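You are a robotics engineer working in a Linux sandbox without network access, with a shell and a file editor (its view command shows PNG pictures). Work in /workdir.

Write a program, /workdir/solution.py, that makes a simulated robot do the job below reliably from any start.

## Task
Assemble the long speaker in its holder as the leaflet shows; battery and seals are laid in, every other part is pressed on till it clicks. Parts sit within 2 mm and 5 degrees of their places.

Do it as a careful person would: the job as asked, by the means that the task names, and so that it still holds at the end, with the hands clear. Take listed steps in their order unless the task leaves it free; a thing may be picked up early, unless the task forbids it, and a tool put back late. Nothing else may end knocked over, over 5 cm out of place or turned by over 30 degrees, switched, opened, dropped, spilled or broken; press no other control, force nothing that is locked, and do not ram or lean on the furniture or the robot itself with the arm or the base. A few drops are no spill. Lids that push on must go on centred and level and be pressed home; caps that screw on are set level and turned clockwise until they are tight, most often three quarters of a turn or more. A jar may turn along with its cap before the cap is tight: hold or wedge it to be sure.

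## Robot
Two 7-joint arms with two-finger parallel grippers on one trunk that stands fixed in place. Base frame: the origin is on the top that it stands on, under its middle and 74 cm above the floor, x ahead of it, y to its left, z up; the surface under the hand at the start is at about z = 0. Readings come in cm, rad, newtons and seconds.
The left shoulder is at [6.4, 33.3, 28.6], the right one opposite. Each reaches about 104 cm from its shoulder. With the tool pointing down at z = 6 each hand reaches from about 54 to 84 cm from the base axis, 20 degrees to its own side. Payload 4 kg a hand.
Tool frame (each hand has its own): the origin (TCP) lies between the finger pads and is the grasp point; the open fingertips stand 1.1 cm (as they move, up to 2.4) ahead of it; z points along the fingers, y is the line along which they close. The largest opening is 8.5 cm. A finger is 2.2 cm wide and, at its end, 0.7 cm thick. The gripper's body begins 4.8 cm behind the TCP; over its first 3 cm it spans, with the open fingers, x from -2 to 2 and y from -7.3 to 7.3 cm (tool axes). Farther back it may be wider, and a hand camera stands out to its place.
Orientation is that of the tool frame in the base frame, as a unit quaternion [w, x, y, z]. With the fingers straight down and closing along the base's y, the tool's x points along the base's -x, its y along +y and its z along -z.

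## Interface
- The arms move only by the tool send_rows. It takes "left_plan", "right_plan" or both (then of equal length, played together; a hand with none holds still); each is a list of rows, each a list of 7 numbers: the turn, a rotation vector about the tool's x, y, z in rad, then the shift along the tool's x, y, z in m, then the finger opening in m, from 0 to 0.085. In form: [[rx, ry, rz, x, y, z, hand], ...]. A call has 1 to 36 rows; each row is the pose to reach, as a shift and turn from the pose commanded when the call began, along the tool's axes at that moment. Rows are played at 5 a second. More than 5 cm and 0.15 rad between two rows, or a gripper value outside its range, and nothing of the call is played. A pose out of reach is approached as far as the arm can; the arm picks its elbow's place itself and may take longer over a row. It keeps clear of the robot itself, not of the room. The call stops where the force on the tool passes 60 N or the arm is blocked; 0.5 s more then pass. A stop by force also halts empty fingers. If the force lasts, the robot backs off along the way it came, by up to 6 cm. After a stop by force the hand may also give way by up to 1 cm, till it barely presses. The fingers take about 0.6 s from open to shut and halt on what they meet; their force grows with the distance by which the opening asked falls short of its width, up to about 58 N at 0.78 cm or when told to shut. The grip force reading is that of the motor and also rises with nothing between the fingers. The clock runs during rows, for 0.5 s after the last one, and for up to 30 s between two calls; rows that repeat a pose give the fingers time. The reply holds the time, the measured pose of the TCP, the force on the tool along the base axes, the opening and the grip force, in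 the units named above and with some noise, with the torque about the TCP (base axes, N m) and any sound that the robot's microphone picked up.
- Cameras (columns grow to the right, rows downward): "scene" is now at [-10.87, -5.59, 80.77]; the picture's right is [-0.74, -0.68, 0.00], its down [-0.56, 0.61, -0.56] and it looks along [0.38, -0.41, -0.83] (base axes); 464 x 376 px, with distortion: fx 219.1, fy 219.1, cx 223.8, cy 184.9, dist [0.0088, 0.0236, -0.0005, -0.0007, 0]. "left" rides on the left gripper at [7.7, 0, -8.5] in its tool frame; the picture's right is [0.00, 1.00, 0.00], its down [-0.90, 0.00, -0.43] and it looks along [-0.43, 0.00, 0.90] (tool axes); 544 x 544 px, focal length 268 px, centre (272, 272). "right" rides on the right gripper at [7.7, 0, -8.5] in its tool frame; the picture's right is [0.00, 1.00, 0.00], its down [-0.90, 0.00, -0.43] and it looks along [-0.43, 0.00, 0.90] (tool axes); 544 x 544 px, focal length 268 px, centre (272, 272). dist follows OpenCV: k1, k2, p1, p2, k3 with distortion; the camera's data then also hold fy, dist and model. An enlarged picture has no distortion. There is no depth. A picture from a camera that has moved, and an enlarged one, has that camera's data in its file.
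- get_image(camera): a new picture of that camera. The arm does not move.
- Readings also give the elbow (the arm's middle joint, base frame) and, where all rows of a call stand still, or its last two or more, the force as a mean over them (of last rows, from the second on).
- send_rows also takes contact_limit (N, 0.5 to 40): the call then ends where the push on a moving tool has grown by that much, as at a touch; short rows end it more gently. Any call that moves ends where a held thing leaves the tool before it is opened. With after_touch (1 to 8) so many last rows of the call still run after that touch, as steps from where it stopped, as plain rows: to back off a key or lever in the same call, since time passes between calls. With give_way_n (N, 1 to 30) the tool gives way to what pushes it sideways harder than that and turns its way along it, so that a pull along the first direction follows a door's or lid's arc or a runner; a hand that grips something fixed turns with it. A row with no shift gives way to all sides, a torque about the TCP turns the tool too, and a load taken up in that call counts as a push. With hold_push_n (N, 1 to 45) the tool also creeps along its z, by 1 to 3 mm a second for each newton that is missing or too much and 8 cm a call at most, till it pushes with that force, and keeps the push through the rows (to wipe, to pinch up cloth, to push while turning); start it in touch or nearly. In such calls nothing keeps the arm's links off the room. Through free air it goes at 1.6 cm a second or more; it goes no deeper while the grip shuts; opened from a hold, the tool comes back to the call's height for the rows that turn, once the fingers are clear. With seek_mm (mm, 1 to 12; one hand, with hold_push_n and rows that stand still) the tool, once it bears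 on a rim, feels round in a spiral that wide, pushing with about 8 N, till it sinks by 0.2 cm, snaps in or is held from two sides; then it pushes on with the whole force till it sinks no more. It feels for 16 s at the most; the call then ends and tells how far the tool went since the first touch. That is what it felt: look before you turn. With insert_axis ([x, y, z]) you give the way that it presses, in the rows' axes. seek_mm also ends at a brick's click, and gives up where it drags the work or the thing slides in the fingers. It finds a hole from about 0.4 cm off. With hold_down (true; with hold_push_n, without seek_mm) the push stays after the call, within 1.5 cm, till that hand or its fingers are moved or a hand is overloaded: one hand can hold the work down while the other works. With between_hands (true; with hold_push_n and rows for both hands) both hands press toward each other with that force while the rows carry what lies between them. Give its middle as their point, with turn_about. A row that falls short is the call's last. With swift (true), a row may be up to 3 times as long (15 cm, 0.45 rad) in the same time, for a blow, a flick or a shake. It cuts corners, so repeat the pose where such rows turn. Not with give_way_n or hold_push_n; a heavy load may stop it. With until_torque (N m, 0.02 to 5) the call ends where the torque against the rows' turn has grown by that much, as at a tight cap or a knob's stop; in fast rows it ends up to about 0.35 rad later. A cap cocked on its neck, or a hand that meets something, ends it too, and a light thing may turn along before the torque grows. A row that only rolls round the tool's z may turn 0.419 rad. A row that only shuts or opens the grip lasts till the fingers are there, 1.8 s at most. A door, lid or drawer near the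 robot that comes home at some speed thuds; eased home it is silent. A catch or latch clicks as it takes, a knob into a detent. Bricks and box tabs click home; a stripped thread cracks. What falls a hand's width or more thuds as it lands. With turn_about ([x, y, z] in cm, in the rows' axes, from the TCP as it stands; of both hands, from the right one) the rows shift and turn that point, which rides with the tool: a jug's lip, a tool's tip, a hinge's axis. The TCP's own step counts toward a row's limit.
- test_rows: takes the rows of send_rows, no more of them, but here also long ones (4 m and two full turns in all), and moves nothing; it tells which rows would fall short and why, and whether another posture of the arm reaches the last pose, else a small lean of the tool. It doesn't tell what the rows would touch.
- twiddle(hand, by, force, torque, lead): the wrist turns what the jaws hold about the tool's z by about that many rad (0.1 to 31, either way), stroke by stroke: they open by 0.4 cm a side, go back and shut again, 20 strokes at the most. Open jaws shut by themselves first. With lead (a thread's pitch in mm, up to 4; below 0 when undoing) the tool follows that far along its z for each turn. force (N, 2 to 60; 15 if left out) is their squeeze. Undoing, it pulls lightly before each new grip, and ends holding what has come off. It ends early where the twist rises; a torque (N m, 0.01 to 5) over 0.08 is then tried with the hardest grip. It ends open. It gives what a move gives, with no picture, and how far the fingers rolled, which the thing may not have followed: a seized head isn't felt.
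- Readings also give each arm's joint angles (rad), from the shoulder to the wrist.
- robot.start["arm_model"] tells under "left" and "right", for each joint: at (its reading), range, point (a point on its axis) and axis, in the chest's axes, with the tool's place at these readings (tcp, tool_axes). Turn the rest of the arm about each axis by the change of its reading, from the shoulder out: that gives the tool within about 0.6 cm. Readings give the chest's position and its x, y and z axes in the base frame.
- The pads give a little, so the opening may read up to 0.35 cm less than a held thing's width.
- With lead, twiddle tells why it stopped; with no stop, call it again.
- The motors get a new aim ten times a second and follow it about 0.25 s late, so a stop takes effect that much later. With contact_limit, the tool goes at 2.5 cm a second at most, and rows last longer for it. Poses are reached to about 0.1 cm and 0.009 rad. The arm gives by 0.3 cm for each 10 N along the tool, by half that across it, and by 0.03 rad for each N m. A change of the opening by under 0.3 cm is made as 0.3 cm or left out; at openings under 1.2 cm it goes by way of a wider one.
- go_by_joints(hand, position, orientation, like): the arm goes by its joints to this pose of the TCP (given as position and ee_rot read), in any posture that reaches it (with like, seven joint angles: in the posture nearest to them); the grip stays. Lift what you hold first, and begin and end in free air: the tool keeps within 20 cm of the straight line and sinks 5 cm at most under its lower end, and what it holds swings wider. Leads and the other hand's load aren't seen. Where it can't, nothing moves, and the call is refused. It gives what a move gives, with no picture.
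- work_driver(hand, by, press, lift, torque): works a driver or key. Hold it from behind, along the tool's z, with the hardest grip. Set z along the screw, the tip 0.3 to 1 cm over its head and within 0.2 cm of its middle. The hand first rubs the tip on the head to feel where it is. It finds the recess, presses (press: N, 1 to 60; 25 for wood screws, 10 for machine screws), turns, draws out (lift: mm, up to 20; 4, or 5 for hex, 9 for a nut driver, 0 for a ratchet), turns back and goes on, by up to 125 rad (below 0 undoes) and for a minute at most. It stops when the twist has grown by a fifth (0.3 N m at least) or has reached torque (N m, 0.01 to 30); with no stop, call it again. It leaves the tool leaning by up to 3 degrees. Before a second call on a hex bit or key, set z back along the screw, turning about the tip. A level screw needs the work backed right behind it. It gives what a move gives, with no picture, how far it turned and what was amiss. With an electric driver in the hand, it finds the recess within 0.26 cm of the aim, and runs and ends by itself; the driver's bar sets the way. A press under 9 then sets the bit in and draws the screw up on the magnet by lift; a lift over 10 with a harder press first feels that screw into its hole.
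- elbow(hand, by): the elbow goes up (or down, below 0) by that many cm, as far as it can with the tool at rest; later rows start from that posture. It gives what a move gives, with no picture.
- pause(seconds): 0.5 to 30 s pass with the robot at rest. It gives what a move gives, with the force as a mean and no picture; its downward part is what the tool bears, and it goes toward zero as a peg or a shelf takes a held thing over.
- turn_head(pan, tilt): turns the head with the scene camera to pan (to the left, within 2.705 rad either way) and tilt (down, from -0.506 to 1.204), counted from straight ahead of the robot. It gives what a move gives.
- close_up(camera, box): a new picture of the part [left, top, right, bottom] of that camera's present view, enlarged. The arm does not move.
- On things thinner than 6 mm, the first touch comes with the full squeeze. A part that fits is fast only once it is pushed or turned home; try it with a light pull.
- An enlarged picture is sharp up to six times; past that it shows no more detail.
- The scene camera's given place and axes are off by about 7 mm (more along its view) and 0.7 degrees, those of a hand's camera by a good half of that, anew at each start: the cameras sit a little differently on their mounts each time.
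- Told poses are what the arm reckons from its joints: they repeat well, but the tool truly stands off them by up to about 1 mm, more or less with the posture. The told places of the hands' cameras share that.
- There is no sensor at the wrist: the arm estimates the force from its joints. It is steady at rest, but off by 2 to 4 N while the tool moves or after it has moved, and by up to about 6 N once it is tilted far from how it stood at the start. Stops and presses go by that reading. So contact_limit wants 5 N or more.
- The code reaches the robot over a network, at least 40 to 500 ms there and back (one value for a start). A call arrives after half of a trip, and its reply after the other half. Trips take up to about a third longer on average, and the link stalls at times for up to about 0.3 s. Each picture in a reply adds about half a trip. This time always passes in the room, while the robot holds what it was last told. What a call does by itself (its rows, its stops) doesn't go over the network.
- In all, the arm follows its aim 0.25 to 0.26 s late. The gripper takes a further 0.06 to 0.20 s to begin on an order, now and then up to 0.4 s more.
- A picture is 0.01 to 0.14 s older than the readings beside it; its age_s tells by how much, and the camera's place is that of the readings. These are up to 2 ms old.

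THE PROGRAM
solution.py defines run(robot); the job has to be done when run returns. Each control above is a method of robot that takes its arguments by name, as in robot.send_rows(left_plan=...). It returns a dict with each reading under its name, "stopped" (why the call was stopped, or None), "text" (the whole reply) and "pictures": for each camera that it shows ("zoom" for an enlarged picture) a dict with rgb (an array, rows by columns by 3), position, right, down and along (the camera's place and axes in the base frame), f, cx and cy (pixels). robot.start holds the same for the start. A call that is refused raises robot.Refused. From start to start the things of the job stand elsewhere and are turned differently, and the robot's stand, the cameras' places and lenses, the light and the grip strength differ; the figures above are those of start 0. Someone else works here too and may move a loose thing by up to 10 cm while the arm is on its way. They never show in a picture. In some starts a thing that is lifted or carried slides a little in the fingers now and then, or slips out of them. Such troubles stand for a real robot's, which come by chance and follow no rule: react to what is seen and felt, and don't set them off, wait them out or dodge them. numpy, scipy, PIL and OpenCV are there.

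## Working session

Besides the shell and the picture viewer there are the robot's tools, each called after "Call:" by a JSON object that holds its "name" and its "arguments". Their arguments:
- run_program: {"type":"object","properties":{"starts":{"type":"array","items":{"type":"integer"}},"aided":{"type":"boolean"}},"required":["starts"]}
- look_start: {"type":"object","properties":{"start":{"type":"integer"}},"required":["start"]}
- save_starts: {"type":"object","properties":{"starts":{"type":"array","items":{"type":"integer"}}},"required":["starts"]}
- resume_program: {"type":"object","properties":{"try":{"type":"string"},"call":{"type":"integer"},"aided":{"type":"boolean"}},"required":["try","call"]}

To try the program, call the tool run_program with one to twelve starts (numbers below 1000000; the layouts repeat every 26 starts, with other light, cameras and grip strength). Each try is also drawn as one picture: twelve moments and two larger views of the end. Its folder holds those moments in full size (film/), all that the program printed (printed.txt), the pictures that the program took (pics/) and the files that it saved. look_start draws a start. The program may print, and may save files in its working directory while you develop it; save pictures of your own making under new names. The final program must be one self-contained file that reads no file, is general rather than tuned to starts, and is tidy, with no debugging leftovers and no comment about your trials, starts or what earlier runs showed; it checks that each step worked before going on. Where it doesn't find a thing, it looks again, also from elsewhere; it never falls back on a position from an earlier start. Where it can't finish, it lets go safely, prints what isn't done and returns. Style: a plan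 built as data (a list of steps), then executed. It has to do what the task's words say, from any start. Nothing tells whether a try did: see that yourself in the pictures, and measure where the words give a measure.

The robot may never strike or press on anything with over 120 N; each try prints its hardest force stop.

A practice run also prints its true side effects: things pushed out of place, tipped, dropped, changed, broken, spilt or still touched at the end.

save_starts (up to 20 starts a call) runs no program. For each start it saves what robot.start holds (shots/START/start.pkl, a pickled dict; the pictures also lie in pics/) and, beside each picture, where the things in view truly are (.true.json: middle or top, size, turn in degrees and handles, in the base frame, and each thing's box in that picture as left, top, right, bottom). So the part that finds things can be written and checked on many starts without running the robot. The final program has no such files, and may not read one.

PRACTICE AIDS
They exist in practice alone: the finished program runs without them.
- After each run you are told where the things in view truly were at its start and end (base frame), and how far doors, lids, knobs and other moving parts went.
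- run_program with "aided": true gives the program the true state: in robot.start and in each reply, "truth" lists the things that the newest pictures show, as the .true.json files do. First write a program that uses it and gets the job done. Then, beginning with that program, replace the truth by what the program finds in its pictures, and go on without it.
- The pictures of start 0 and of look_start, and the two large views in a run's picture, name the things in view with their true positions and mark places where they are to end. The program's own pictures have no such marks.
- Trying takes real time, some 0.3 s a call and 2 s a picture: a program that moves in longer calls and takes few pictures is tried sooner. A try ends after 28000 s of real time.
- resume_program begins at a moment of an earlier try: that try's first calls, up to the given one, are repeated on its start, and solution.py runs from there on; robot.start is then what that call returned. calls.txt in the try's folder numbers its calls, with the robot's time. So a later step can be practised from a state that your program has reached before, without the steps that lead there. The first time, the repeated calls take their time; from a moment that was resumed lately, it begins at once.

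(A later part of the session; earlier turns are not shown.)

```bash
cd /workdir; cat src/d_arms.py src/e_room.py
```

```text
# ---------------------------------------------------------------- the arms

UPPER_ARM, FOREARM, WRIST_TO_TOOL = 42.08, 31.43, 30.95
SHOULDER = {"left": np.array([6.0, 33.0, 28.58]), "right": np.array([6.0, -33.0, 28.58])}
JOINT_SIGNS = {"left": np.array([-1, 1, 1, 1, 1, 1, 1]), "right": np.array([1, 1, -1, 1, -1, 1, -1])}
JOINT_LOW = np.array([-2.6, -0.25, 0, 0.3, -2.0, 0.2, -np.pi])
JOINT_HIGH = np.array([2.6, 1.6, 0, 2.5, 2.0, 1.95, np.pi])
HALF_TURN = np.diag([-1.0, -1.0, 1.0])
GIVE = np.array([0.015, 0.015, 0.03])


class Trouble(Exception):
    """A step did not go as it should."""


class OutOfReach(Trouble):
    """The arm could not follow a move in the posture that it had."""


def joints_for(side, tool):
    """The joint angles for a tool pose, with the elbow up; the arm is stretched where the pose is too far."""
    wrist = tool[:3, 3] - WRIST_TO_TOOL * tool[:3, 2] - SHOULDER[side]
    bend = np.clip((wrist @ wrist - UPPER_ARM ** 2 - FOREARM ** 2) / (2 * UPPER_ARM * FOREARM), -1, 1)
    elbow, swing = np.arccos(bend), np.arctan2(wrist[1], wrist[0])
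    lift = np.arctan2(np.hypot(*wrist[:2]), wrist[2]) - np.arctan2(FOREARM * np.sin(elbow), UPPER_ARM + FOREARM * bend)
    rest = (turn("z", swing) @ turn("y", lift + elbow)).T @ tool[:3, :3] @ HALF_TURN
    return np.array([swing, lift, 0, elbow, np.arctan2(rest[1, 2], rest[0, 2]), np.arccos(np.clip(rest[2, 2], -1, 1)),
                     np.arctan2(rest[2, 1], -rest[2, 0])])


def tool_at(side, joints):
    swing, lift, _, elbow = joints[:4]
    upper, fore = turn("z", swing) @ turn("y", lift), turn("z", swing) @ turn("y", lift + elbow)
    axes = fore @ turn("z", joints[4]) @ turn("y", joints[5]) @ turn("z", joints[6]) @ HALF_TURN
    return pose(SHOULDER[side] + UPPER_ARM * upper[:, 2] + FOREARM * fore[:, 2] + WRIST_TO_TOOL * axes[:, 2], axes)


def arm_balls(side, joints):
    """Balls that cover the upper arm and the forearm."""
    swing = turn("z", joints[0])
    elbow = SHOULDER[side] + UPPER_ARM * swing @ turn("y", joints[1])[:, 2]
    wrist = elbow + FOREARM * swing @ turn("y", joints[1] + joints[3])[:, 2]
    centres = np.vstack([np.linspace(SHOULDER[side], elbow, 6)[2:], np.linspace(elbow, wrist, 5)[1:]])
    return np.c_[centres, np.full(len(centres), 6.0)]


def reaches(side, tool, count=7):
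    joints = joints_for(side, tool)
    return ((JOINT_LOW <= joints) & (joints <= JOINT_HIGH))[:count].all()


def between(start, end, stride, swing=0.12):
    """Poses along the straight way from start to end, the end among them."""
    step = step_of(inverse(start) @ end)
    count = int(max(np.linalg.norm(step[:3]) / stride, np.linalg.norm(step[3:]) / swing)) + 1
    return [start @ nudge(step * (k + 1) / count) for k in range(count)]


class Hand:
    """One arm with its gripper and camera; held is the pose, in the tool's frame, of the part that it holds."""

    def __init__(self, robot, side):
        self.robot, self.side = robot, side
        self.mount_error, self.offset = None, np.zeros(3)
        self.opening, self.clicks = WIDE_OPEN, 0
        self.part, self.held = None, None
        self.read(robot.start)
        self.aim = self.reading

    @property
    def pose(self):
        return shifted(self.reading, self.offset)

    def read(self, reply):
        axes = Rotation.from_quat(np.roll(reply[self.side + "_ee_rot"], -1)).as_matrix()
        self.reading = pose(reply[self.side + "_position"], axes)
        self.force = np.array(reply[self.side + "_wrist_force"])
        self.width = reply[self.side + "_width"]
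        self.joints = reply[self.side + "_joint angles"] * JOINT_SIGNS[self.side]
        self.stopped = reply["stopped"]
        self.listen(reply)

    def listen(self, reply):
        self.clicks += "snap" in (reply.get("heard") or "")

    def feel_part(self):
        """Keeps track of the held part, and notices its loss."""
        if self.part:
            self.part.frame = self.pose @ self.held
            if self.width < self.opening + 0.12 or "left the tool" in (self.stopped or ""):
                self.part.lost, self.part = True, None
                raise Trouble("it is not between the fingers")

    def play(self, poses, loaded=False, **options):
        """Sends the tool through the poses in one call; tells why it was stopped, if it was."""
        goals = [shifted(goal, -self.offset) for goal in poses]
        steps = [step_of(inverse(self.aim) @ goal) for goal in goals]
        rows = [[*step[3:].tolist(), *(step[:3] / 100).tolist(), self.opening / 100] for step in steps]
        try:
            self.read(self.robot.send_rows(**{self.side + "_plan": rows}, **options))
        except self.robot.Refused as refusal:
            raise Trouble(f"a move of the {self.side} hand was refused: {refusal}") from None
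        lag = self.reading[:3, 3] - goals[-1][:3, 3]
        if loaded and not self.stopped:
            self.aim = goals[-1]
        elif self.stopped or np.linalg.norm(lag) > 0.4:
            self.aim = shifted(self.reading, -GIVE * self.force)
        elif np.linalg.norm(self.force) < 5:
            self.aim = shifted(pose(goals[-1][:3, 3], self.reading[:3, :3]), 0.35 * lag)
        else:
            self.aim = goals[-1]
        self.feel_part()
        return self.stopped

    def follow(self, waypoints, stride=3.0, **options):
        """Sends the tool along straight lines; a repeated waypoint is a rest."""
        poses = [shifted(self.aim, self.offset)]
        for waypoint in waypoints:
            poses += between(poses[-1], waypoint, stride)
        for chunk in (poses[first:first + 22] for first in range(1, len(poses), 22)):
            if self.play(chunk, **options) or np.linalg.norm(self.pose[:3, 3] - chunk[-1][:3, 3]) > 0.8:
                return self.stopped or "it fell short"
        return None

    def go(self, *waypoints, stride=3.0, **options):
        """A move that has to arrive."""
        stopped = self.follow([*waypoints, waypoints[-1]], stride, **options)
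        if stopped:
            raise (Trouble if self.stopped else OutOfReach)(f"the {self.side} hand did not arrive: {stopped}")

    def swing_to(self, joints):
        """Goes by the joints, which also puts the elbow up; tells whether the arm was willing to."""
        goal = tool_at(self.side, joints)
        orientation = np.roll(Rotation.from_matrix(goal[:3, :3]).as_quat(), 1).tolist()
        try:
            self.read(self.robot.go_by_joints(hand=self.side, position=goal[:3, 3].tolist(), orientation=orientation,
                                              like=(joints * JOINT_SIGNS[self.side]).tolist()))
        except self.robot.Refused:
            return False
        self.aim = self.reading if self.stopped else pose(goal[:3, 3], self.reading[:3, :3])
        self.feel_part()
        if self.stopped:
            raise Trouble(f"the {self.side} hand did not arrive: {self.stopped}")
        return True

    def lift_elbow(self):
        """Puts the elbow up again where it has drifted aside."""
        if abs(self.joints[2]) > 0.5:
            try:
                self.read(self.robot.elbow(hand=self.side, by=15))
            except self.robot.Refused:
                return
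            self.feel_part()

    def winding(self):
        """The whole turns that the last joint has made."""
        return 2 * np.pi * round((self.joints[6] - joints_for(self.side, self.pose)[6]) / (2 * np.pi))

    def rise(self, height, stride=1.5):
        self.go(shifted(self.pose, height * UP), stride=stride)

    def press(self, force, depth):
        """Presses straight down till a click, the force or the depth is reached, and lets up again."""
        start, rest, clicks = self.pose, self.force.clip(-2, 2), self.clicks
        lead, give = np.zeros(3), 0.035
        for _ in range(8):
            missing = force * UP + rest - self.force
            if self.clicks > clicks or missing[2] < 3 or start[2, 3] - self.pose[2, 3] > depth:
                break
            lead -= missing.clip(-14, 14) * (0.015, 0.015, 0.9 * give)
            if self.play([shifted(start, lead)] * 2, loaded=True):
                break
            give = np.clip((self.pose[2, 3] - start[2, 3] - lead[2]) / max(self.force[2] - rest[2], 3), 0.03, 0.1)
        self.play([at_height(start, self.pose[2, 3] + 0.05)] * 2)

    def set_opening(self, opening):
        self.opening = float(np.clip(opening, 0, WIDE_OPEN))
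        self.play([shifted(self.aim, self.offset)] * 2)

    def picture(self, box):
        reply = self.robot.close_up(camera=self.side, box=[float(edge) for edge in box])
        self.listen(reply)
        return reply["pictures"]["zoom"]

    def box_round(self, points):
        """The square part of the camera's view that holds the points."""
        seen = carry(inverse(self.pose @ MOUNT @ self.mount_error), points)
        pixels = np.clip(272 + 267.9 * seen[:, :2] / np.maximum(seen[:, 2:], 1), 0, 544)
        half = np.clip(np.ptp(pixels, axis=0).max() / 2 + 8, 46, 272)
        middle = np.clip((pixels.min(0) + pixels.max(0)) / 2, half, 544 - half)
        return np.r_[middle - half, middle + half]

    def view_of(self, picture):
        camera = camera_pose(picture)
        tool = camera @ inverse(MOUNT)
        self.offset = tool[:3, 3] - self.reading[:3, 3]
        return View(picture, camera @ self.mount_error, [(gripper_shape(round(self.width, 1)), tool)])

    def look_at(self, shape, frame, margin, things=()):
        """An enlarged view of a shape and of a margin round it."""
        points = carry(frame, shape.corners + margin * np.sign(shape.corners - shape.middle) * (1, 1, 0))
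        return self.view_of(self.picture(self.box_round(points))).among(things)

    def look_round(self):
        """The camera's whole view, put together from four enlarged pictures."""
        tiles = [[self.picture((x, y, x + 272, y + 272)) for x in (0, 272)] for y in (0, 272)]
        whole = np.vstack([np.hstack([tile["rgb"] for tile in row]) for row in tiles])
        return self.view_of({**tiles[0][0], "rgb": whole})

    def calibrate(self):
        """Finds how the camera really sits, from the edges of the open fingers."""
        boxes = ((40, 270, 230, 460), (314, 270, 504, 460), (182, 364, 362, 544))
        views = [View(self.picture(box), MOUNT) for box in boxes]
        rough = find(views, FingerEdges(), np.eye(4), (0.45, 0.45, 0.7, 0.004, 0.004, 0.005), MOUNT, 0.1).frame
        best = find(views, FingerEdges(), rough, (0.15, 0.15, 0.2, 0.006, 0.006, 0.006), rough @ MOUNT, 0.05)
        if best.match < 0.6:
            raise Trouble(f"the {self.side} camera does not see its fingers well")
        self.mount_error = inverse(best.frame @ MOUNT) @ MOUNT


# ---------------------------------------------------------------- keeping clear of things

TRUNK = Shape(50.0, *(rod(x, y, 12.2, 0, 33) for x, y, _ in SHOULDER.values()), rod(0, 0, 11.8, 0, 8),
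              Block(-2, 0, 19.4, 6.4, 6.5, 11.5), Block(-1.5, 0, 7, 4, 11, 35), Block(-6, 0, 10, 4, 35, 65),
              Block(-10, 0, 22, 22, 65, 95))
IDLE_ARM = Shape(50.0, rod(0, 0, 14.8, 22, 76))
# The walls, the shelf and the neighbouring job, in the holder's frame.
SURROUNDINGS = Shape(50.0, Block(81.5, 0, 40, 200, 0, 200), Block(0, 64.5, 300, 40, 0, 200), Block(42, -79, 80, 80, 0, 200),
                     Block(-39.7, 7.5, 20, 28, 0, 5), Block(-31.2, 7.5, 1.5, 21, 0, 14.8), Block(-85, 10, 80, 40, 0, 12),
                     Block(-80, 34, 90, 22, 0, 33))
LEAFLET = Shape(0.6, Block(0, 0, 42, 30.6, -0.6, 0, edges="top"))
LEAFLET_SLANT = np.radians(60)
DETOURS = (0, 0.6, 1.5, 2.2, 3, 4, 5, -2, 6, 7.5, -4, 10, -7, 14, -10, 18, 23, 28, 34)


def leaflet_frame(foot):
    """The leaflet's pose from that of the middle of its lower edge."""
    slant = Rotation.from_euler("x", LEAFLET_SLANT).as_matrix()
    return foot @ pose(slant @ (0, 15.3, 0), slant)


def clearance(balls, things):
    """The least distance from the balls (x, y, z, radius) to any of the (shape, frame) pairs, up to 3 cm."""
    least = 3.0
    for shape, frame in things:
        centres = carry(inverse(frame), balls[:, :3])
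        near = np.maximum(shape.low - centres, centres - shape.high).max(1) < balls[:, 3] + least
        if near.any():
            least = min(least, (shape.distance(centres[near]) - balls[near, 3]).min())
    return least


def placed(frame, balls):
    return np.c_[carry(frame, balls[:, :3]), balls[:, 3]]


def room_for(side, tool, balls, things):
    """The clearance of the hand's balls and of its arm at a tool pose."""
    idle = IDLE_ARM, pose(SHOULDER[side] * (1, -1, 0))
    return clearance(np.vstack([placed(tool, balls), arm_balls(side, joints_for(side, tool))]), [idle, *things])


def as_balls(points, radius=0.0):
    return np.c_[points, np.full(len(points), radius)]


@cache
def balls_of(shape):
    """Points all over a shape's bounding box, as balls."""
    return as_balls(grid(shape.low, shape.high, 1.5))


def bottom(tool, balls):
    return (placed(tool, balls) @ (0, 0, 1, -1)).min()


def lifted(side, tool, balls, things, floor):
    """The tool pose raised till the hand is over the floor, or as far towards that as there is room."""
    needed = min(room_for(side, tool, balls, things), 1.0) - 0.2
    while bottom(tool, balls) < floor:
        higher = shifted(tool, 1.5 * UP)
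        if not reaches(side, higher, 6) or room_for(side, higher, balls, things) < needed:
            break
        tool = higher
    return tool


def postures(stops, stride):
    """Joint angles along straight lines through the stops, the first one left out."""
    return [joints for first, last in zip(stops, stops[1:])
            for joints in np.linspace(first, last, int(np.abs(last - first)[:6].max() / stride) + 2)[1:]]


def bends(first, last):
    """Lists of postures to pass between two others: none, then ever wider and higher ones."""
    yield []
    chance = np.random.default_rng(0)
    for size in np.linspace(0.1, 1, 150):
        for count in (1, 2):
            on_line = first + np.sort(chance.random((count, 1)), axis=0) * (last - first)
            aside = chance.normal((0, -0.5, 0, 0, 0, 0.3, 0), (0.4, 0.4, 0, 0.6, 0.3, 0.4, 0.5), (count, 7))
            yield list(np.clip(on_line + size * aside, np.r_[JOINT_LOW[:6], -9], np.r_[JOINT_HIGH[:6], 9]))


def swing_route(hand, goal, balls, things, floor):
    """A tool pose over the hand, and postures from there to over the goal; none where there is no way."""
    ends = [lifted(hand.side, tool, balls, things, floor) for tool in (hand.pose, goal)]
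    first, last = (joints_for(hand.side, tool) for tool in ends)
    first[6] += hand.winding()
    lowest = min(floor - 1, *(bottom(tool, balls) - 0.5 for tool in ends))
    spare = [room_for(hand.side, tool, balls, things) - 0.2 for tool in ends]

    def clear(joints):
        tool = tool_at(hand.side, joints)
        needed = min(2.0, *(room + 3 * np.abs(joints - end)[:6].max() for room, end in zip(spare, (first, last))))
        return bottom(tool, balls) > lowest and room_for(hand.side, tool, balls, things) > needed

    for stops in ([first, *between_ends, last] for between_ends in bends(first, last)):
        if all(clear(joints) for count in (5, 50) for a, b in zip(stops, stops[1:]) for joints in np.linspace(a, b, count)):
            return ends[0], postures(stops, 0.9)
    return ends[0], []


def safe_height(side, tool, balls, things, floor, margin, detours):
    """The tool pose moved up or down as little as it takes to be in reach and clear of everything, if it can be."""
    lowest = floor + tool[2, 3] - bottom(tool, balls)
    for change in detours:
        there = at_height(tool, max(lowest, tool[2, 3]) + change)
        if there[2, 3] >= lowest and reaches(side, there, 6) and room_for(side, there, balls, things) > margin:
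            return there
    return None


def courses(hand, goal):
    """Lists of tool poses from the hand to the goal: the straight one, then ever longer ones with a bend."""
    start, joints = hand.pose, joints_for(hand.side, goal) - joints_for(hand.side, hand.pose)
    spin = joints[0] - joints[6] + hand.winding()
    spin += (yaw_of(goal) - yaw_of(start) - spin + np.pi) % (2 * np.pi) - np.pi
    tilt = step_of(inverse(start) @ pose(start[:3, 3], turn("z", -spin) @ goal[:3, :3]))
    height = min(start[2, 3], goal[2, 3])
    first, last = np.r_[start[:2, 3], 0], np.r_[goal[:2, 3], 1]
    strides = np.array([2, 2, 0.1 / max(abs(spin), np.linalg.norm(tilt), 0.01)])

    def through(*stops):
        marks = [a + (b - a) * share for a, b in zip(stops, stops[1:])
                 for share in np.linspace(0, 1, int(np.abs((b - a) / strides).max()) + 1, endpoint=False)]
        return [flat_pose(x, y, height, spin * share) @ pose(axes=start[:3, :3]) @ nudge(tilt * share)
                for x, y, share in [*marks, last]]

    yield through(first, last)
    bends = [np.array([x, y]) for x in range(12, 53, 8) for y in range(-72, 73, 8)]
    bends.sort(key=lambda bend: np.linalg.norm(bend - first[:2]) ** 2 + np.linalg.norm(bend - last[:2]) ** 2)
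    for bend in bends[:50]:
        yield through(first, np.r_[bend, 0.5], last)
        yield through(first, np.r_[bend, 0], np.r_[bend, 1], last)


def route(hand, goal, balls, things, floor):
    """Tool poses from over the hand to over the goal, each at a safe height; none where there is no way."""
    for (margin, detours), course in product(((0.8, DETOURS[:11]), (0.8, DETOURS), (0.1, DETOURS)), courses(hand, goal)):
        way = list(takewhile(lambda tool: tool is not None,
                             (safe_height(hand.side, tool, balls, things, floor, margin, detours) for tool in course)))
        if len(way) == len(course):
            return [at_height(tool, max(near[2, 3] for near in way[max(k - 2, 0):k + 3])) for k, tool in enumerate(way)]
    return []


# ---------------------------------------------------------------- choosing how to hold a part

LEANS = np.radians([0, 5, -5, 10, -10, 15, -15, 20, -20, 25, -25, 30, -30, 35, 40, 45, 50])
HOVER = 4.5
APPROACH = 0.7
PAD = grid(np.array([-1.1, 0, -2]), np.array([1.1, 0, 0]), 0.05)


@dataclass(frozen=True, eq=False)
class Hold:
    """One way to hold a part: the hand, the grip, the lean about the closing line and the tool's pose in the part's frame."""
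    side: str
    grip: Grip
    lean: float
    tool: np.ndarray

    @property
    def cost(self):
        return (self.lean / (0.2 if self.lean > 0 else 0.15)) ** 2 + self.grip.cost

    def resembles(self, other):
        return other is not None and self.side == other.side and np.abs(self.tool - other.tool).max() < 0.25


def tool_on(grip, flip, lean):
    """The tool's pose in a grip, with the camera on one side or, if flipped, on the other."""
    axes = turn("z", grip.direction + (np.pi / 2 if flip else -np.pi / 2)) @ DOWN @ turn("y", lean)
    pad = (PAD + tip_ahead(grip.width) * UP) @ axes.T
    height = grip.low - pad[:, 2].min()
    patch = pad[pad[:, 2] + height <= grip.high].mean(0)
    return pose((grip.x - patch[0], grip.y - patch[1], height), axes)


@cache
def holds_of(kind, grips):
    return [Hold(side, grip, lean, tool_on(grip, flip, lean)) for lean in LEANS for side in SHOULDER for grip in grips
            if grip.leans[0] <= abs(lean) <= grip.leans[1]
            for flip in (False, True) if not flip or grip.x or grip.y or kind.turns == 1]


def twins(kind, frame):
    """The frames in which the part looks as it does in this one."""
    return [frame @ flat_pose(0, 0, 0, 2 * np.pi * k / kind.turns) for k in range(kind.turns)]


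def turned_over(kind, frame):
    return turned_about(frame, kind.shape.middle, np.pi * frame[:3, 0])


def ways_up(kind, frame):
    return [frame, turned_over(kind, frame)] if kind.reversible else [frame]


def twin_like(kind, frame, other):
    """Of all the frames in which the part looks as in this one, the one that is turned most like the other."""
    frame = max(ways_up(kind, frame), key=lambda way: way[:3, 2] @ other[:3, 2])
    axes, step = frame[:3, :3].T @ other[:3, :3], 1e-6 if kind.turns == ROUND else 2 * np.pi / kind.turns
    return frame @ flat_pose(0, 0, 0, step * round(np.arctan2(axes[1, 0] - axes[0, 1], axes[0, 0] + axes[1, 1]) / step))


def grip_on(skin, low, aside):
    """A grip along x on a skin's points, down to a height and aside of the origin; none where it would not hold."""
    under = skin[(np.abs(skin[:, 1] - aside) < 1.15) & (skin[:, 2] > low - 0.05)]
    inner = under[(np.abs(under[:, 1] - aside) < 0.85) & (under[:, 2] > low + 0.27)]
    if len(inner) < 8 or not np.ptp(under[:, 0]) - 0.15 < np.ptp(inner[:, 0]) < WIDE_OPEN - APPROACH:
        return None
    patches = [inner[side * inner[:, 0] > (side * inner[:, 0]).max() - 0.07, 1:] for side in BOTH]
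    start, end = np.max([patch.min(0) for patch in patches], 0), np.min([patch.max(0) for patch in patches], 0)
    width, (y, height) = np.ptp(inner[:, 0]), (start + end) / 2
    skew = np.linalg.norm(np.maximum(start - end, 0)) / max(width, 0.1)
    cost = 25 * skew + 12 * max(0.8 - (max(end[1], height) - low), 0) + 0.5 * abs(y) + 1.5 * abs(y - aside)
    return None if skew > 0.6 else Grip(inner[:, 0].min() + width / 2, ALONG, round(width, 1), low, max(end[1], height),
                                        seats=False, y=aside, cost=cost)


def grabs(kind, frame):
    """Holds by which a part can be taken however it lies: a ring by its wall, the others by opposite sides."""
    shape = kind.shape
    if kind is SEAL:
        holds = [replace(hold, tool=twin @ hold.tool) for hold in holds_of(kind, kind.grips) for twin in twins(kind, np.eye(4))]
        return [hold for hold in holds if (frame @ hold.tool)[2, 2] < -0.7]
    level = facing(frame[:3, 2])[:, 1] if kind.turns == ROUND else frame[:3, np.abs(frame[2, :3]).argmin()]
    holds = []
    for yaw in np.arctan2(level[1], level[0]) + np.arange(0, np.pi, np.pi / 12):
        base = inverse(frame) @ flat_pose(*carry(frame, shape.middle)[:2], 0, yaw)
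        skin = carry(inverse(base), shape.skin)
        lows = np.linspace(skin[:, 2].min() + 0.05, skin[:, 2].max() - 0.45, 4)
        grips = (grip_on(skin, low, share * shape.radius) for low in lows for share in (0, 0.3, -0.3, 0.6, -0.6))
        for grip, flip, lean in product(filter(None, grips), (False, True), LEANS[np.r_[0, 3:17]]):
            holds += [Hold(side, grip, lean, base @ tool_on(grip, flip, lean)) for side in SHOULDER]
    return holds


def straddles(kind, frame, hold):
    """Whether the open fingers come down clear of the part itself."""
    balls = placed(frame @ hold.tool, gripper_balls(round(hold.grip.width + APPROACH, 2)))
    return clearance(np.vstack([balls + (0, 0, height, 0) for height in (0, 0.3, 0.7)]), [(kind.shape, frame)]) > 0.15


def turned_up(kind, frame, hold):
    """The part's frame after the hold has turned it as far towards upright as the hand can lean."""
    def turned(way):
        axis, up = (frame @ hold.tool)[:3, 1], way[:3, 2]
        angle = (np.arctan2(np.cross(up, UP) @ axis, up[2] - (up @ axis) * axis[2]) + 2.2) % (2 * np.pi) - 2.2
        return nudge(np.r_[0, 0, 0, axis * np.clip(angle, -0.66 - hold.lean, 1.19 - hold.lean)]) @ frame

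    return min(map(turned, ways_up(kind, frame)), key=lambda result: lean_of(kind, result))


def lean_of(kind, frame):
    """How far the part is from upright."""
    return min(tilt_of(frame), np.pi - tilt_of(frame)) if kind.reversible else tilt_of(frame)


def landing(kind, frame, hold):
    """The part's frame, turned as it is, over the origin and as low as the table lets the hold go; and its drop."""
    frame = shifted(frame, -np.r_[carry(frame, kind.shape.middle)[:2], carry(frame, kind.shape.skin)[:, 2].min()])
    drop = -min(0, *(bottom(frame @ hold.tool, gripper_balls(round(hold.grip.width + more, 2))) for more in (0, 1.0)))
    return shifted(frame, drop * UP), drop


def strain(side, tool, opening, things, needed):
    """How awkward it is to bring the tool straight down to a pose; infinite where it cannot be done."""
    path = [shifted(tool, height * UP) for height in (0, HOVER + 2, 1.2, 3)]
    if not all(reaches(side, there) for there in path[:2]):
        return np.inf
    balls, room = gripper_balls(round(opening, 2)), 3.0
    for there in path:
        room = min(room, room_for(side, there, balls, things))
        if room < needed or bottom(there, balls) < -0.1:
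            return np.inf
    joints, wrist_room = joints_for(side, tool), room_for(side, path[1], balls[balls[:, 3] > 2.5], things)
    return (2 * max(0.6 - room, 0) + 40 * max(min(needed + 0.4, 0.1) - room, 0) + 0.7 * (3 - wrist_room)
            + 2 * max(abs(joints[6]) - 2, 0) ** 2 + 6 * max(0.8 - joints[3], 0) + 5 * max(abs(joints[0]) - 1.7, 0))


def best_twin(hold, frames, opening, things, needed, wrist=None):
    """The strain and the frame of the handiest of a part's twin frames, for the last joint at that angle if given."""
    costs = [strain(hold.side, frame @ hold.tool, opening, things, needed)
             + (0 if wrist is None else 0.3 * abs(joints_for(hold.side, frame @ hold.tool)[6] - wrist)) for frame in frames]
    return min(costs), frames[int(np.argmin(costs))]
```

```bash
cd /workdir; cat src/f_survey.py src/f_tumbled.py src/g_scene.py
```

```text
# ---------------------------------------------------------------- finding things on the table

# For each colour: the logarithms of red and of blue over green (up to twice these), their leeway, and green's range.
COLOURS = {"orange": ((0.5, -0.65), 0.4, 40, 230), "red": ((0.6, -0.12), 0.4, 12, 160),
           "blue": ((-0.45, 0.38), 0.42, 30, 230), "green": ((-0.65, -0.45), 0.45, 30, 210),
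           "copper": ((0.35, -0.55), 0.5, 25, 261), "black": ((0, -0.03), 0.3, 0, 145),
           "white": ((0, -0.05), 0.27, 90, 261)}
FIRST_OUTLOOKS = [(side, pose((38.3, y, 43.5), turn("z", np.pi) @ DOWN))
                  for side, y in (("right", -25), ("right", -10), ("left", 10), ("right", -35))]


@cache
def outlooks():
    """Hands and tool poses from which to look over the table."""
    return [(side, pose(SHOULDER[side] * (1, 1, 0) + turn("z", swing) @ (out, 0, height), turn("z", swing + yaw) @ DOWN))
            for side in SHOULDER for swing in np.linspace(-2.1, 2.1, 15)
            for out, height in ((27, 26), (27, 38), (37, 38), (44, 24), (54, 20)) for yaw in (np.pi, 2.1, -2.1, 1.2, -1.2)]


def in_sight(tool, spots, things):
    """How well the camera on a tool at this pose would see each of the spots, from 0 to 1."""
    camera, spots = tool @ MOUNT, spots + 0.5 * UP
    local, rays = carry(inverse(camera), spots), camera[:3, 3] - spots
    worth = (np.abs(local[:, :2]).max(1) < 0.9 * local[:, 2]) * np.clip(55 * rays[:, 2] / (rays ** 2).sum(1), 0, 1) ** 2
    for shape, frame in [(gripper_shape(WIDE_OPEN), tool), *things]:
        back, seen = inverse(frame), worth > 0
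        worth[seen] *= ~shape.hides(carry(back, camera[:3, 3]), carry(back, spots[seen]), 0.2)
    return worth


def likely_places(view, shape, turns, spots):
    """Frames on the table among the spots where the view's edges are like those of the shape; the best first."""
    cell = 0.13 if shape.radius < 6 else 0.3
    low, high = spots[:, :2].min(0) - shape.radius - 1, spots[:, :2].max(0) + shape.radius + 1
    axes = [a + cell * np.arange(fft.next_fast_len(int((b - a) / cell))) for a, b in zip(low, high)]
    cells = np.stack(np.meshgrid(*axes), axis=-1)
    points, directions = shape.edges_seen(1e4 * UP)
    yaws = np.linspace(0, 2 * np.pi / turns, 1 if turns == ROUND else int(min(3 * shape.radius / cell, 72) / turns), endpoint=False)
    spectra = np.zeros((len(yaws), *cells.shape[:2]), np.complex64)
    layers = np.round(points[:, 2] / 0.7)
    for here in (layers == layer for layer in set(layers) if (layers == layer).mean() > 0.15):
        field = edge_spectrum(view, np.dstack([cells, np.full(cells.shape[:2], points[here, 2].mean())]))
        for spectrum, yaw in zip(spectra, yaws):
            back = turn("z", -yaw)
            spectrum += field * pattern_spectrum(points[here] @ back / cell, directions[here] @ back, field.shape)
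    scores = fft.ifft2(spectra).real
    best = scores.max(0)
    peaks = np.argwhere((best == cv2.dilate(best, np.ones((9, 9)))) & (best > 0.08 * len(points)))
    frames = [flat_pose(*cells[row, column], 0, yaws[scores[:, row, column].argmax()])
              for row, column in sorted(peaks, key=lambda peak: -best[tuple(peak)])]
    return [frame for frame in frames if np.linalg.norm(spots - frame[:3, 3], axis=1).min() < 2.2]


def edge_spectrum(view, points):
    """The spectrum of the unexplained edges that the view shows on a flat grid of points."""
    pixels = view.project(points)
    edges = edge_field(sample(view.tone, pixels)) * view.unexplained(pixels)[..., None]
    return fft.fft2(cv2.GaussianBlur(edges, (0, 0), 0.9).view(np.complex64)[..., 0])


def pattern_spectrum(points, directions, size):
    """What to multiply an edge spectrum by, to match it with edges at these points of its grid."""
    pattern = np.zeros(size, np.complex64)
    columns, rows, _ = np.rint(points).astype(int).T
    np.add.at(pattern, (rows, columns), -doubled(directions) @ (1, 1j))
    return fft.fft2(pattern).conj()


def colours_fit(view, shape, frame, may_be_hidden=False):
    """Whether the shape's faces are in view and have their colours, glare aside."""
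    eye = carry(inverse(frame), view.eye)
    for colour, points in shape.paint.items():
        points = carry(frame, points[~shape.hides(eye, points)])
        seen = view.shows(points)
        hidden = seen.sum() <= 0.4 * len(seen)
        if len(points) < 5 or hidden and may_be_hidden:
            continue
        if hidden:
            return False
        red, green, blue = sample(view.rgb, view.project(points[None, seen]))[0].T + 5.0
        hue, leeway, darkest, brightest = COLOURS[colour]
        off = np.linalg.norm(np.log([red / green, blue / green]).T[:, None] - np.outer(np.linspace(1, 2, 9), hue), axis=2)
        if np.mean((off.min(1) < leeway) & (darkest < green) & (green < brightest)) < 0.3:
            return False
    return True


def sightings(view, shape, turns, spots):
    """Fits of the shape to unknown things that the view shows upright on the table; the best borne out first."""
    likely = (frame for frame in likely_places(view, shape, turns, spots)
              if clearance(as_balls(carry(frame, [shape.high[2] * UP])), view.known) > 0.25 and colours_fit(view, shape, frame))
    frames = [fit([view], shape, frame, lying_leeway(turns), reach=0.3).frame for frame in islice(likely, 6)]
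    return sorted((Fit(frame, view.evidence(shape, frame)) for frame in frames), key=lambda found: -found.match)


def locate(view, kind, frame):
    """Fits the kind to what lies upright near the frame, and tells how well the view bears that out."""
    frame = find([view], kind.shape, frame, lying_leeway(kind.turns)).frame
    return Fit(frame, view.evidence(kind.shape, frame))


def recognise(view, kind, place):
    """The best fit of the kind to what lies upright on the table near the place."""
    spots = place * (1, 1, 0) + lattice(*[np.linspace(-0.6, 0.6, 5) * kind.shape.radius] * 2)
    fits = [locate(view, kind, seen.frame @ flat_pose(0, 0, 0, yaw))
            for seen in sightings(view, kind.shape, kind.turns, spots)[:1]
            for yaw in ((0, np.pi) if kind.turns == 1 else (0,))]
    return max(fits, key=lambda found: found.match, default=Fit(pose(place), 0.0))


def lying_leeway(turns):
    """How far a thing on the table may be from where it seems to lie."""
    return 0.3, 0.3, 0.03, 0.003, 0.003, 0.08 * (turns != ROUND)


def lattice(xs, ys):
    return np.array([(x, y, 0) for x in xs for y in ys], float)


# ---------------------------------------------------------------- finding a part that has fallen

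PATCH, CELLS_PER_RADIUS = 80, 16


def odd_places(view):
    """Places where the view shows unexplained edges that run in more than one direction, each with a strength."""
    field = edge_field(view.tone)
    view.unexplained(np.zeros((1, 1, 2)))
    field *= cv2.erode(view.mask, np.ones((3, 3)))[..., None]
    field *= np.linalg.norm(field, axis=2, keepdims=True)
    amount, bias = (cv2.GaussianBlur(part, (0, 0), 9) for part in (np.linalg.norm(field, axis=2), field))
    strength = amount - np.linalg.norm(bias, axis=2)
    peaks = np.argwhere((strength == cv2.dilate(strength, np.ones((21, 21)))) & (strength > 0.04))
    return [(view.spot_behind(peak[::-1]), strength[tuple(peak)]) for peak in peaks]


@cache
def aspects(kind):
    """How a kind looks from all sides: the axes of each view, the spectra of the edges in it, and their lengths."""
    shape, views = kind.shape, []
    for polar in np.linspace(0, np.pi, 19 if kind.turns == ROUND else 13):
        count = 1 if kind.turns == ROUND else max(4 * round(6 * np.sin(polar)) // kind.turns, 1)
        views += [turn("z", 2 * np.pi * k / count / kind.turns) @ turn("y", polar) for k in range(count)]
    spectra, lengths = [], []
    for axes in views:
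        points, directions = shape.edges_seen(shape.middle + 30 * axes[:, 2])
        points, directions = (points - shape.middle) @ axes, directions @ axes
        points *= 30 / (30 - points[:, 2:]) * CELLS_PER_RADIUS / shape.radius
        spectra.append(pattern_spectrum(points, directions, (PATCH, PATCH)))
        lengths.append((directions[:, :2] ** 2).sum())
    return views, np.array(spectra), np.array(lengths)


def guesses(view, kind, place):
    """Frames near the place, turned any way, in which the kind's edges are like those in the view; the best first."""
    shape, (views, spectra, lengths), scored = kind.shape, aspects(kind), []
    steps = (np.arange(PATCH) - PATCH / 2) * shape.radius / CELLS_PER_RADIUS
    cells = np.stack(np.meshgrid(steps, steps, [0]), axis=-1)[:, :, 0]
    view, near = view.among([]), np.linalg.norm(cells, axis=2) < shape.radius + 0.5
    view.tone = cv2.GaussianBlur(view.tone, (0, 0), 0.3 * (steps[1] - steps[0]) * view.focal / view.depth(place))
    for roll in np.linspace(0, 2 * np.pi, 30, endpoint=False):
        plane = pose(place, facing(view.eye - place) @ turn("z", roll))
        scores = fft.ifft2(edge_spectrum(view, carry(plane, cells)) * spectra).real[:, near]
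        scored += [(score.max() / np.sqrt(length), plane, cells[near][score.argmax()], axes)
                   for score, length, axes in zip(scores, lengths, views)]
    chosen = []
    for _, plane, middle, axes in sorted(scored, key=lambda entry: -entry[0]):
        frame = plane @ pose(middle, axes.T) @ pose(-shape.middle)
        if all(angle_between(twin_like(kind, frame, other), other) > 0.4 for other in chosen):
            chosen.append(frame)
            yield frame


def rested(view, shape, frame):
    """The frame moved along the line of sight to the nearest place where the shape rests on something."""
    middle, skin = carry(frame, shape.middle), carry(frame, shape.skin)
    sight = unit(middle - view.eye)
    steps = np.arange(-7, 0.01, 0.07) / -sight[2] - skin[:, 2].min() / sight[2]
    slim = (skin + (middle - skin) * (1, 1, 0) * 0.12 / shape.radius)[::len(skin) // 300 + 1]
    near = [thing for thing in view.known[1:] if clearance(as_balls(middle + np.outer(steps, sight), shape.radius), [thing]) < 0]
    free = np.array([clearance(as_balls(slim + step * sight), near) > -0.05 for step in steps])
    return shifted(frame, min(steps[free & ~np.r_[free[1:], False]], key=abs, default=0) * sight)


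def squared(kind, frame):
    """The frame turned about the part's middle so that those of its axes that are nearly level are quite so."""
    up = frame[2, :3]
    sizes = np.r_[[np.hypot(*up[:2])] * 2, abs(up[2])] if kind.turns == ROUND else np.abs(up)
    nearly_up = frame[:3, :3] @ unit(up * (sizes > 0.33))
    return turned_about(frame, kind.shape.middle, -np.arccos(min(nearly_up[2], 1)) * facing(nearly_up)[:, 1])


def refined(view, shape, frame):
    """Fits the shape to what lies near the frame, however it is turned, and sets it on what is under it."""
    frame = rested(view, shape, frame)
    for depth, swing in ((0.7, 0.12), (0.05, 0.05)):
        middle = carry(frame, shape.middle)
        leeway, pivot = (0.12, 0.12, depth, swing, swing, swing), pose(middle, facing(view.eye - middle))
        frame = rested(view, shape, find([view], shape, frame, leeway, pivot, max(0.02 * shape.radius, 0.05)).frame)
    return frame


def merit(view, shape, frame):
    """How much more speaks for the shape lying in this frame than against it."""
    return (view.support(shape, frame)[1] - 0.35).sum() * shape.spacing * min(view.evidence(shape, frame) / 0.4, 1)


def realigned(view, shape, frame, leeway=(0.2, 0.2, 0.1, 0, 0, 0.06)):
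    """Fits the shape to what lies near the frame, leaning as it does there."""
    frame = rested(view, shape, frame)
    return find([view], shape, frame, leeway, pose(carry(frame, shape.middle))).frame


def right_way_round(view, kind, frame, likely_up):
    """The frame of a domed part or that turned over: a rounded end is shaded differently at its rim, a flat one is not."""
    shape, sight = kind.shape, unit(view.eye - frame[:3, 3])
    away, facing_eye = sorted((frame, turned_over(kind, frame)), key=lambda way: way[:3, 2] @ sight)
    if facing_eye[:3, 2] @ sight < 0.35:
        return max(away, facing_eye, key=lambda way: way[:3, 2] @ likely_up)
    circle = np.array([turn("z", angle)[:, 0] for angle in np.linspace(0, 2 * np.pi, 96, endpoint=False)])
    rings = np.array([(shape.high[0] - inset) * circle + shape.high[2] * UP for inset in (0.45, 0.35, 0.25, 0.08)])
    tones, places = (values.reshape(4, 16, 6, 3).mean(2) for values in (sample(view.tone, view.project(carry(facing_eye, rings))), rings))
    uneven = tones - places @ np.linalg.lstsq(places[:3].reshape(-1, 3), tones[:3].reshape(-1, 3), rcond=None)[0]
    return facing_eye if np.median(np.linalg.norm(uneven[3] - uneven[2], axis=1)) > 0.052 else away


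def identify(view, kind, place, earlier=None):
    """The best fit of the kind to what lies near the place, however it lies; a square lie is the likelier one.

    An earlier look, as a view and the frame found in it, has its say too.
    """
    shape = kind.shape
    frames = [recognise(view, kind, place).frame, *(refined(view, shape, frame) for frame in islice(guesses(view, kind, place), 7))]
    frames = sorted(frames, key=lambda frame: -merit(view, shape, frame))[:3]
    frames += [realigned(view, shape, earlier[1])] if earlier else []
    squares = [realigned(view, shape, realigned(view, shape, squared(kind, frame)), (0.05, 0.05, 0.01, 0, 0, 0.02))
               for frame in frames]
    merits = np.array([merit(view, shape, frame) for frame in frames + squares])
    if earlier:
        merits += [merit(earlier[0], shape, realigned(earlier[0], shape, frame)) for frame in frames + squares]
    frame = (frames + squares)[np.argmax(merits * np.repeat([1, 1.2], len(frames)))]
    frame = min(ways_up(kind, frame), key=tilt_of)
    if kind.domed:
        frame = right_way_round(view, kind, frame, earlier[1][:3, 2] if earlier else UP)
    return Fit(frame, view.evidence(shape, frame) * colours_fit(view, shape, frame, bool(earlier)))


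# ---------------------------------------------------------------- the plan

@dataclass(frozen=True)
class Step:
    """A part and its seat (x, y, z of its underside) in the shell's frame.

    Once it is less than entry over the seat it is past every edge that could catch it. A part that does not click is
    only laid in; a ring goes over a collar of the given radius.
    """
    name: str
    kind: Kind
    seat: tuple
    entry: float
    free_along: bool = False
    clicks: bool = True
    collar: float = 0.0


PLAN = [
    Step("battery", BATTERY, (-5.0, 0, 1.2), 0.35, clicks=False),
    Step("battery clip", CLIP, (-3.6, 0, 1.9), 0.3, free_along=True),
    Step("board", BOARD, (4.8, 0, 1.8), 0.35),
    Step("module", MODULE, (2.1, 0, 1.96), 0.27, free_along=True),
    Step("baffle", BAFFLE, (0, 0, 4.23), 0.35),
    Step("first seal", SEAL, (-6.6, 0, 5.23), 0.55, clicks=False, collar=1.8),
    Step("second seal", SEAL, (2.8, 0, 5.23), 0.55, clicks=False, collar=1.8),
    Step("first driver", DRIVER, (-6.6, 0, 3.78), 0.45),
    Step("second driver", DRIVER, (2.8, 0, 3.78), 0.45),
    Step("bass disc", DISC, (-1.9, 0, 4.73), 0.3),
    Step("button", BUTTON, (7.6, -1.5, 5.35), 0.4),
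    Step("knob", KNOB, (7.6, 1.1, 5.35), 0.4),
    Step("grille", GRILLE, (-1.9, 0, 5.23), 0.35),
]


@cache
def assembly(steps):
    """The shell with the parts of these steps in their seats."""
    return Shape(0.1, *SHELL.blocks, *(block.moved(*step.seat) for step in steps for block in step.kind.shape.blocks))


@cache
def in_holder(steps):
    return Shape(0.15, *assembly(steps).blocks, *HOLDER.blocks)


# ---------------------------------------------------------------- what lies where

REGRIP_COST, CLEARING_COST = 5.0, 20.0
UPRIGHT = 0.04


@dataclass(eq=False)
class Part:
    """A loose part. One that has fallen keeps the view in which it was found; a doubtful one may be something else."""
    kind: Kind
    frame: np.ndarray
    view: View = None
    doubtful: bool = False
    lost: bool = False

    @property
    def middle(self):
        return carry(self.frame, self.kind.shape.middle)


class Scene:
    """The furniture, the shell with the steps done so far, and the loose parts that have been seen."""

    def __init__(self):
        self.furniture = [(TRUNK, np.eye(4))]
        self.bench, self.shell = None, None
        self.loose, self.done, self.decoys = [], (), []

    def things(self, without=None):
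        built = [] if self.shell is None else [(assembly(self.done), self.shell), (HOLDER, self.shell)]
        return self.furniture + built + [(part.kind.shape, part.frame) for part in self.loose if part is not without]

    def obstacles(self, without):
        """The things as a passing hand takes them: all but the furniture are solid boxes."""
        return self.furniture + [(shape.hull, frame) for shape, frame in self.things(without)[len(self.furniture):]]

    def parts(self, kind):
        return [part for part in self.loose if part.kind is kind]

    def missing(self, kind):
        return sum(step.kind is kind for step in PLAN[len(self.done):]) > len(self.parts(kind))

    def over_shell(self, place):
        return HOLDER.box.outside(carry(inverse(self.shell), place)) < 0

    def align(self, view):
        """Puts the shell where this view shows it, so that what else the view shows fits in with it."""
        found = find([view], in_holder(self.done), self.shell, (0.25, 0.25, 0.02, 0, 0, 0.003), grain=0.08)
        if found.match > 0.45 and len(view.edges(in_holder(self.done), found.frame)[0]) > 80:
            self.shell = on_table(found.frame)

    def taken(self, kind, frame):
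        """Whether something known lies at the frame that could be mistaken for a part of this kind."""
        seats = [self.shell @ pose(step.seat) for step in self.done if step.kind is kind]
        return any(gap(other, frame) < 1.2 for other in [*seats, *self.decoys, *(part.frame for part in self.loose)])

    def table_spots(self):
        """Places on the table where a part might lie."""
        spots = carry(self.bench, lattice(range(-30, 58, 3), range(-33, 41, 3)))
        fixed = [*self.furniture, (HOLDER, self.shell)]
        return spots[[clearance(np.array([[*spot[:2], 0.5, 0]]), fixed) > 0.2 for spot in spots]]

    def shell_spots(self):
        """Places on the holder and the shell where a part might have fallen, each as high as what is there."""
        spots = lattice(np.arange(-11, 11.1, 2.75), (-4.3, 0, 4.3)) + 0.8 * UP
        for block in assembly(self.done).blocks:
            spots[:, 2] = np.maximum(spots[:, 2], block.top * (block.outside(spots) < 0))
        return carry(self.shell, spots)

    def free_frames(self, part, lie, room):
        """For each place on the table, the nearest first, the frames in which the part has that much room in that lie."""
        shape, things = part.kind.shape, self.things(part)
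        places = carry(self.bench, lattice(range(-24, 41, 4), range(-24, 21, 4)))
        for place in sorted(places, key=lambda place: np.linalg.norm(place - [part.middle, self.shell[:3, 3]], axis=1).sum()):
            if clearance(as_balls([place]), things) > room:
                frames = [flat_pose(*place, yaw) @ lie for yaw in np.arange(0, 2 * np.pi, np.pi / 12)]
                yield [frame for frame in frames if clearance(placed(frame, balls_of(shape)), things) > room]

    def spot_for(self, part, first, lie=np.eye(4), second=None):
        """A frame at which the first hold can lay the part down in that lie, and the second can take it up."""
        things, start = self.things(part), joints_for(first.side, part.frame @ first.tool)
        for frames in chain(self.free_frames(part, lie, 2.8), self.free_frames(part, lie, 1.2)):
            for frame in sorted(frames, key=lambda frame: np.abs(joints_for(first.side, frame @ first.tool) - start).max()):
                if best_twin(first, [frame], first.grip.width + 1.0, things, 0.8)[0] < 1.5 and (second is None or best_twin(
                        second, twins(part.kind, frame) if tilt_of(lie) < UPRIGHT else [frame],
                        second.grip.width + 1.0, things, 0.8)[0] < 1.5):
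                    return frame
        return None

    def pick_strain(self, hold, part, frames, slack=0.0):
        """Loose things may be brushed aside for a pick, but not the shell or the holder."""
        inside = CAVITY.outside(carry(inverse(self.shell), part.middle)) < 0
        things = [*self.things(part), (THICK_WALLS if inside else SHELL.hull, self.shell)]
        needed = (-0.03 if self.over_shell(part.middle) else -0.3) - slack
        return best_twin(hold, frames, hold.grip.width + APPROACH, things, needed)

    def seat_strain(self, hold, step, part, wrist=None):
        if not hold.grip.seats:
            return np.inf, None
        frames = twins(step.kind, self.shell @ pose(step.seat + hold.grip.drop * UP))[:1 if hold.grip.slide else None]
        return best_twin(hold, frames, hold.grip.width + hold.grip.slack, self.things(part), -0.03, wrist)
```

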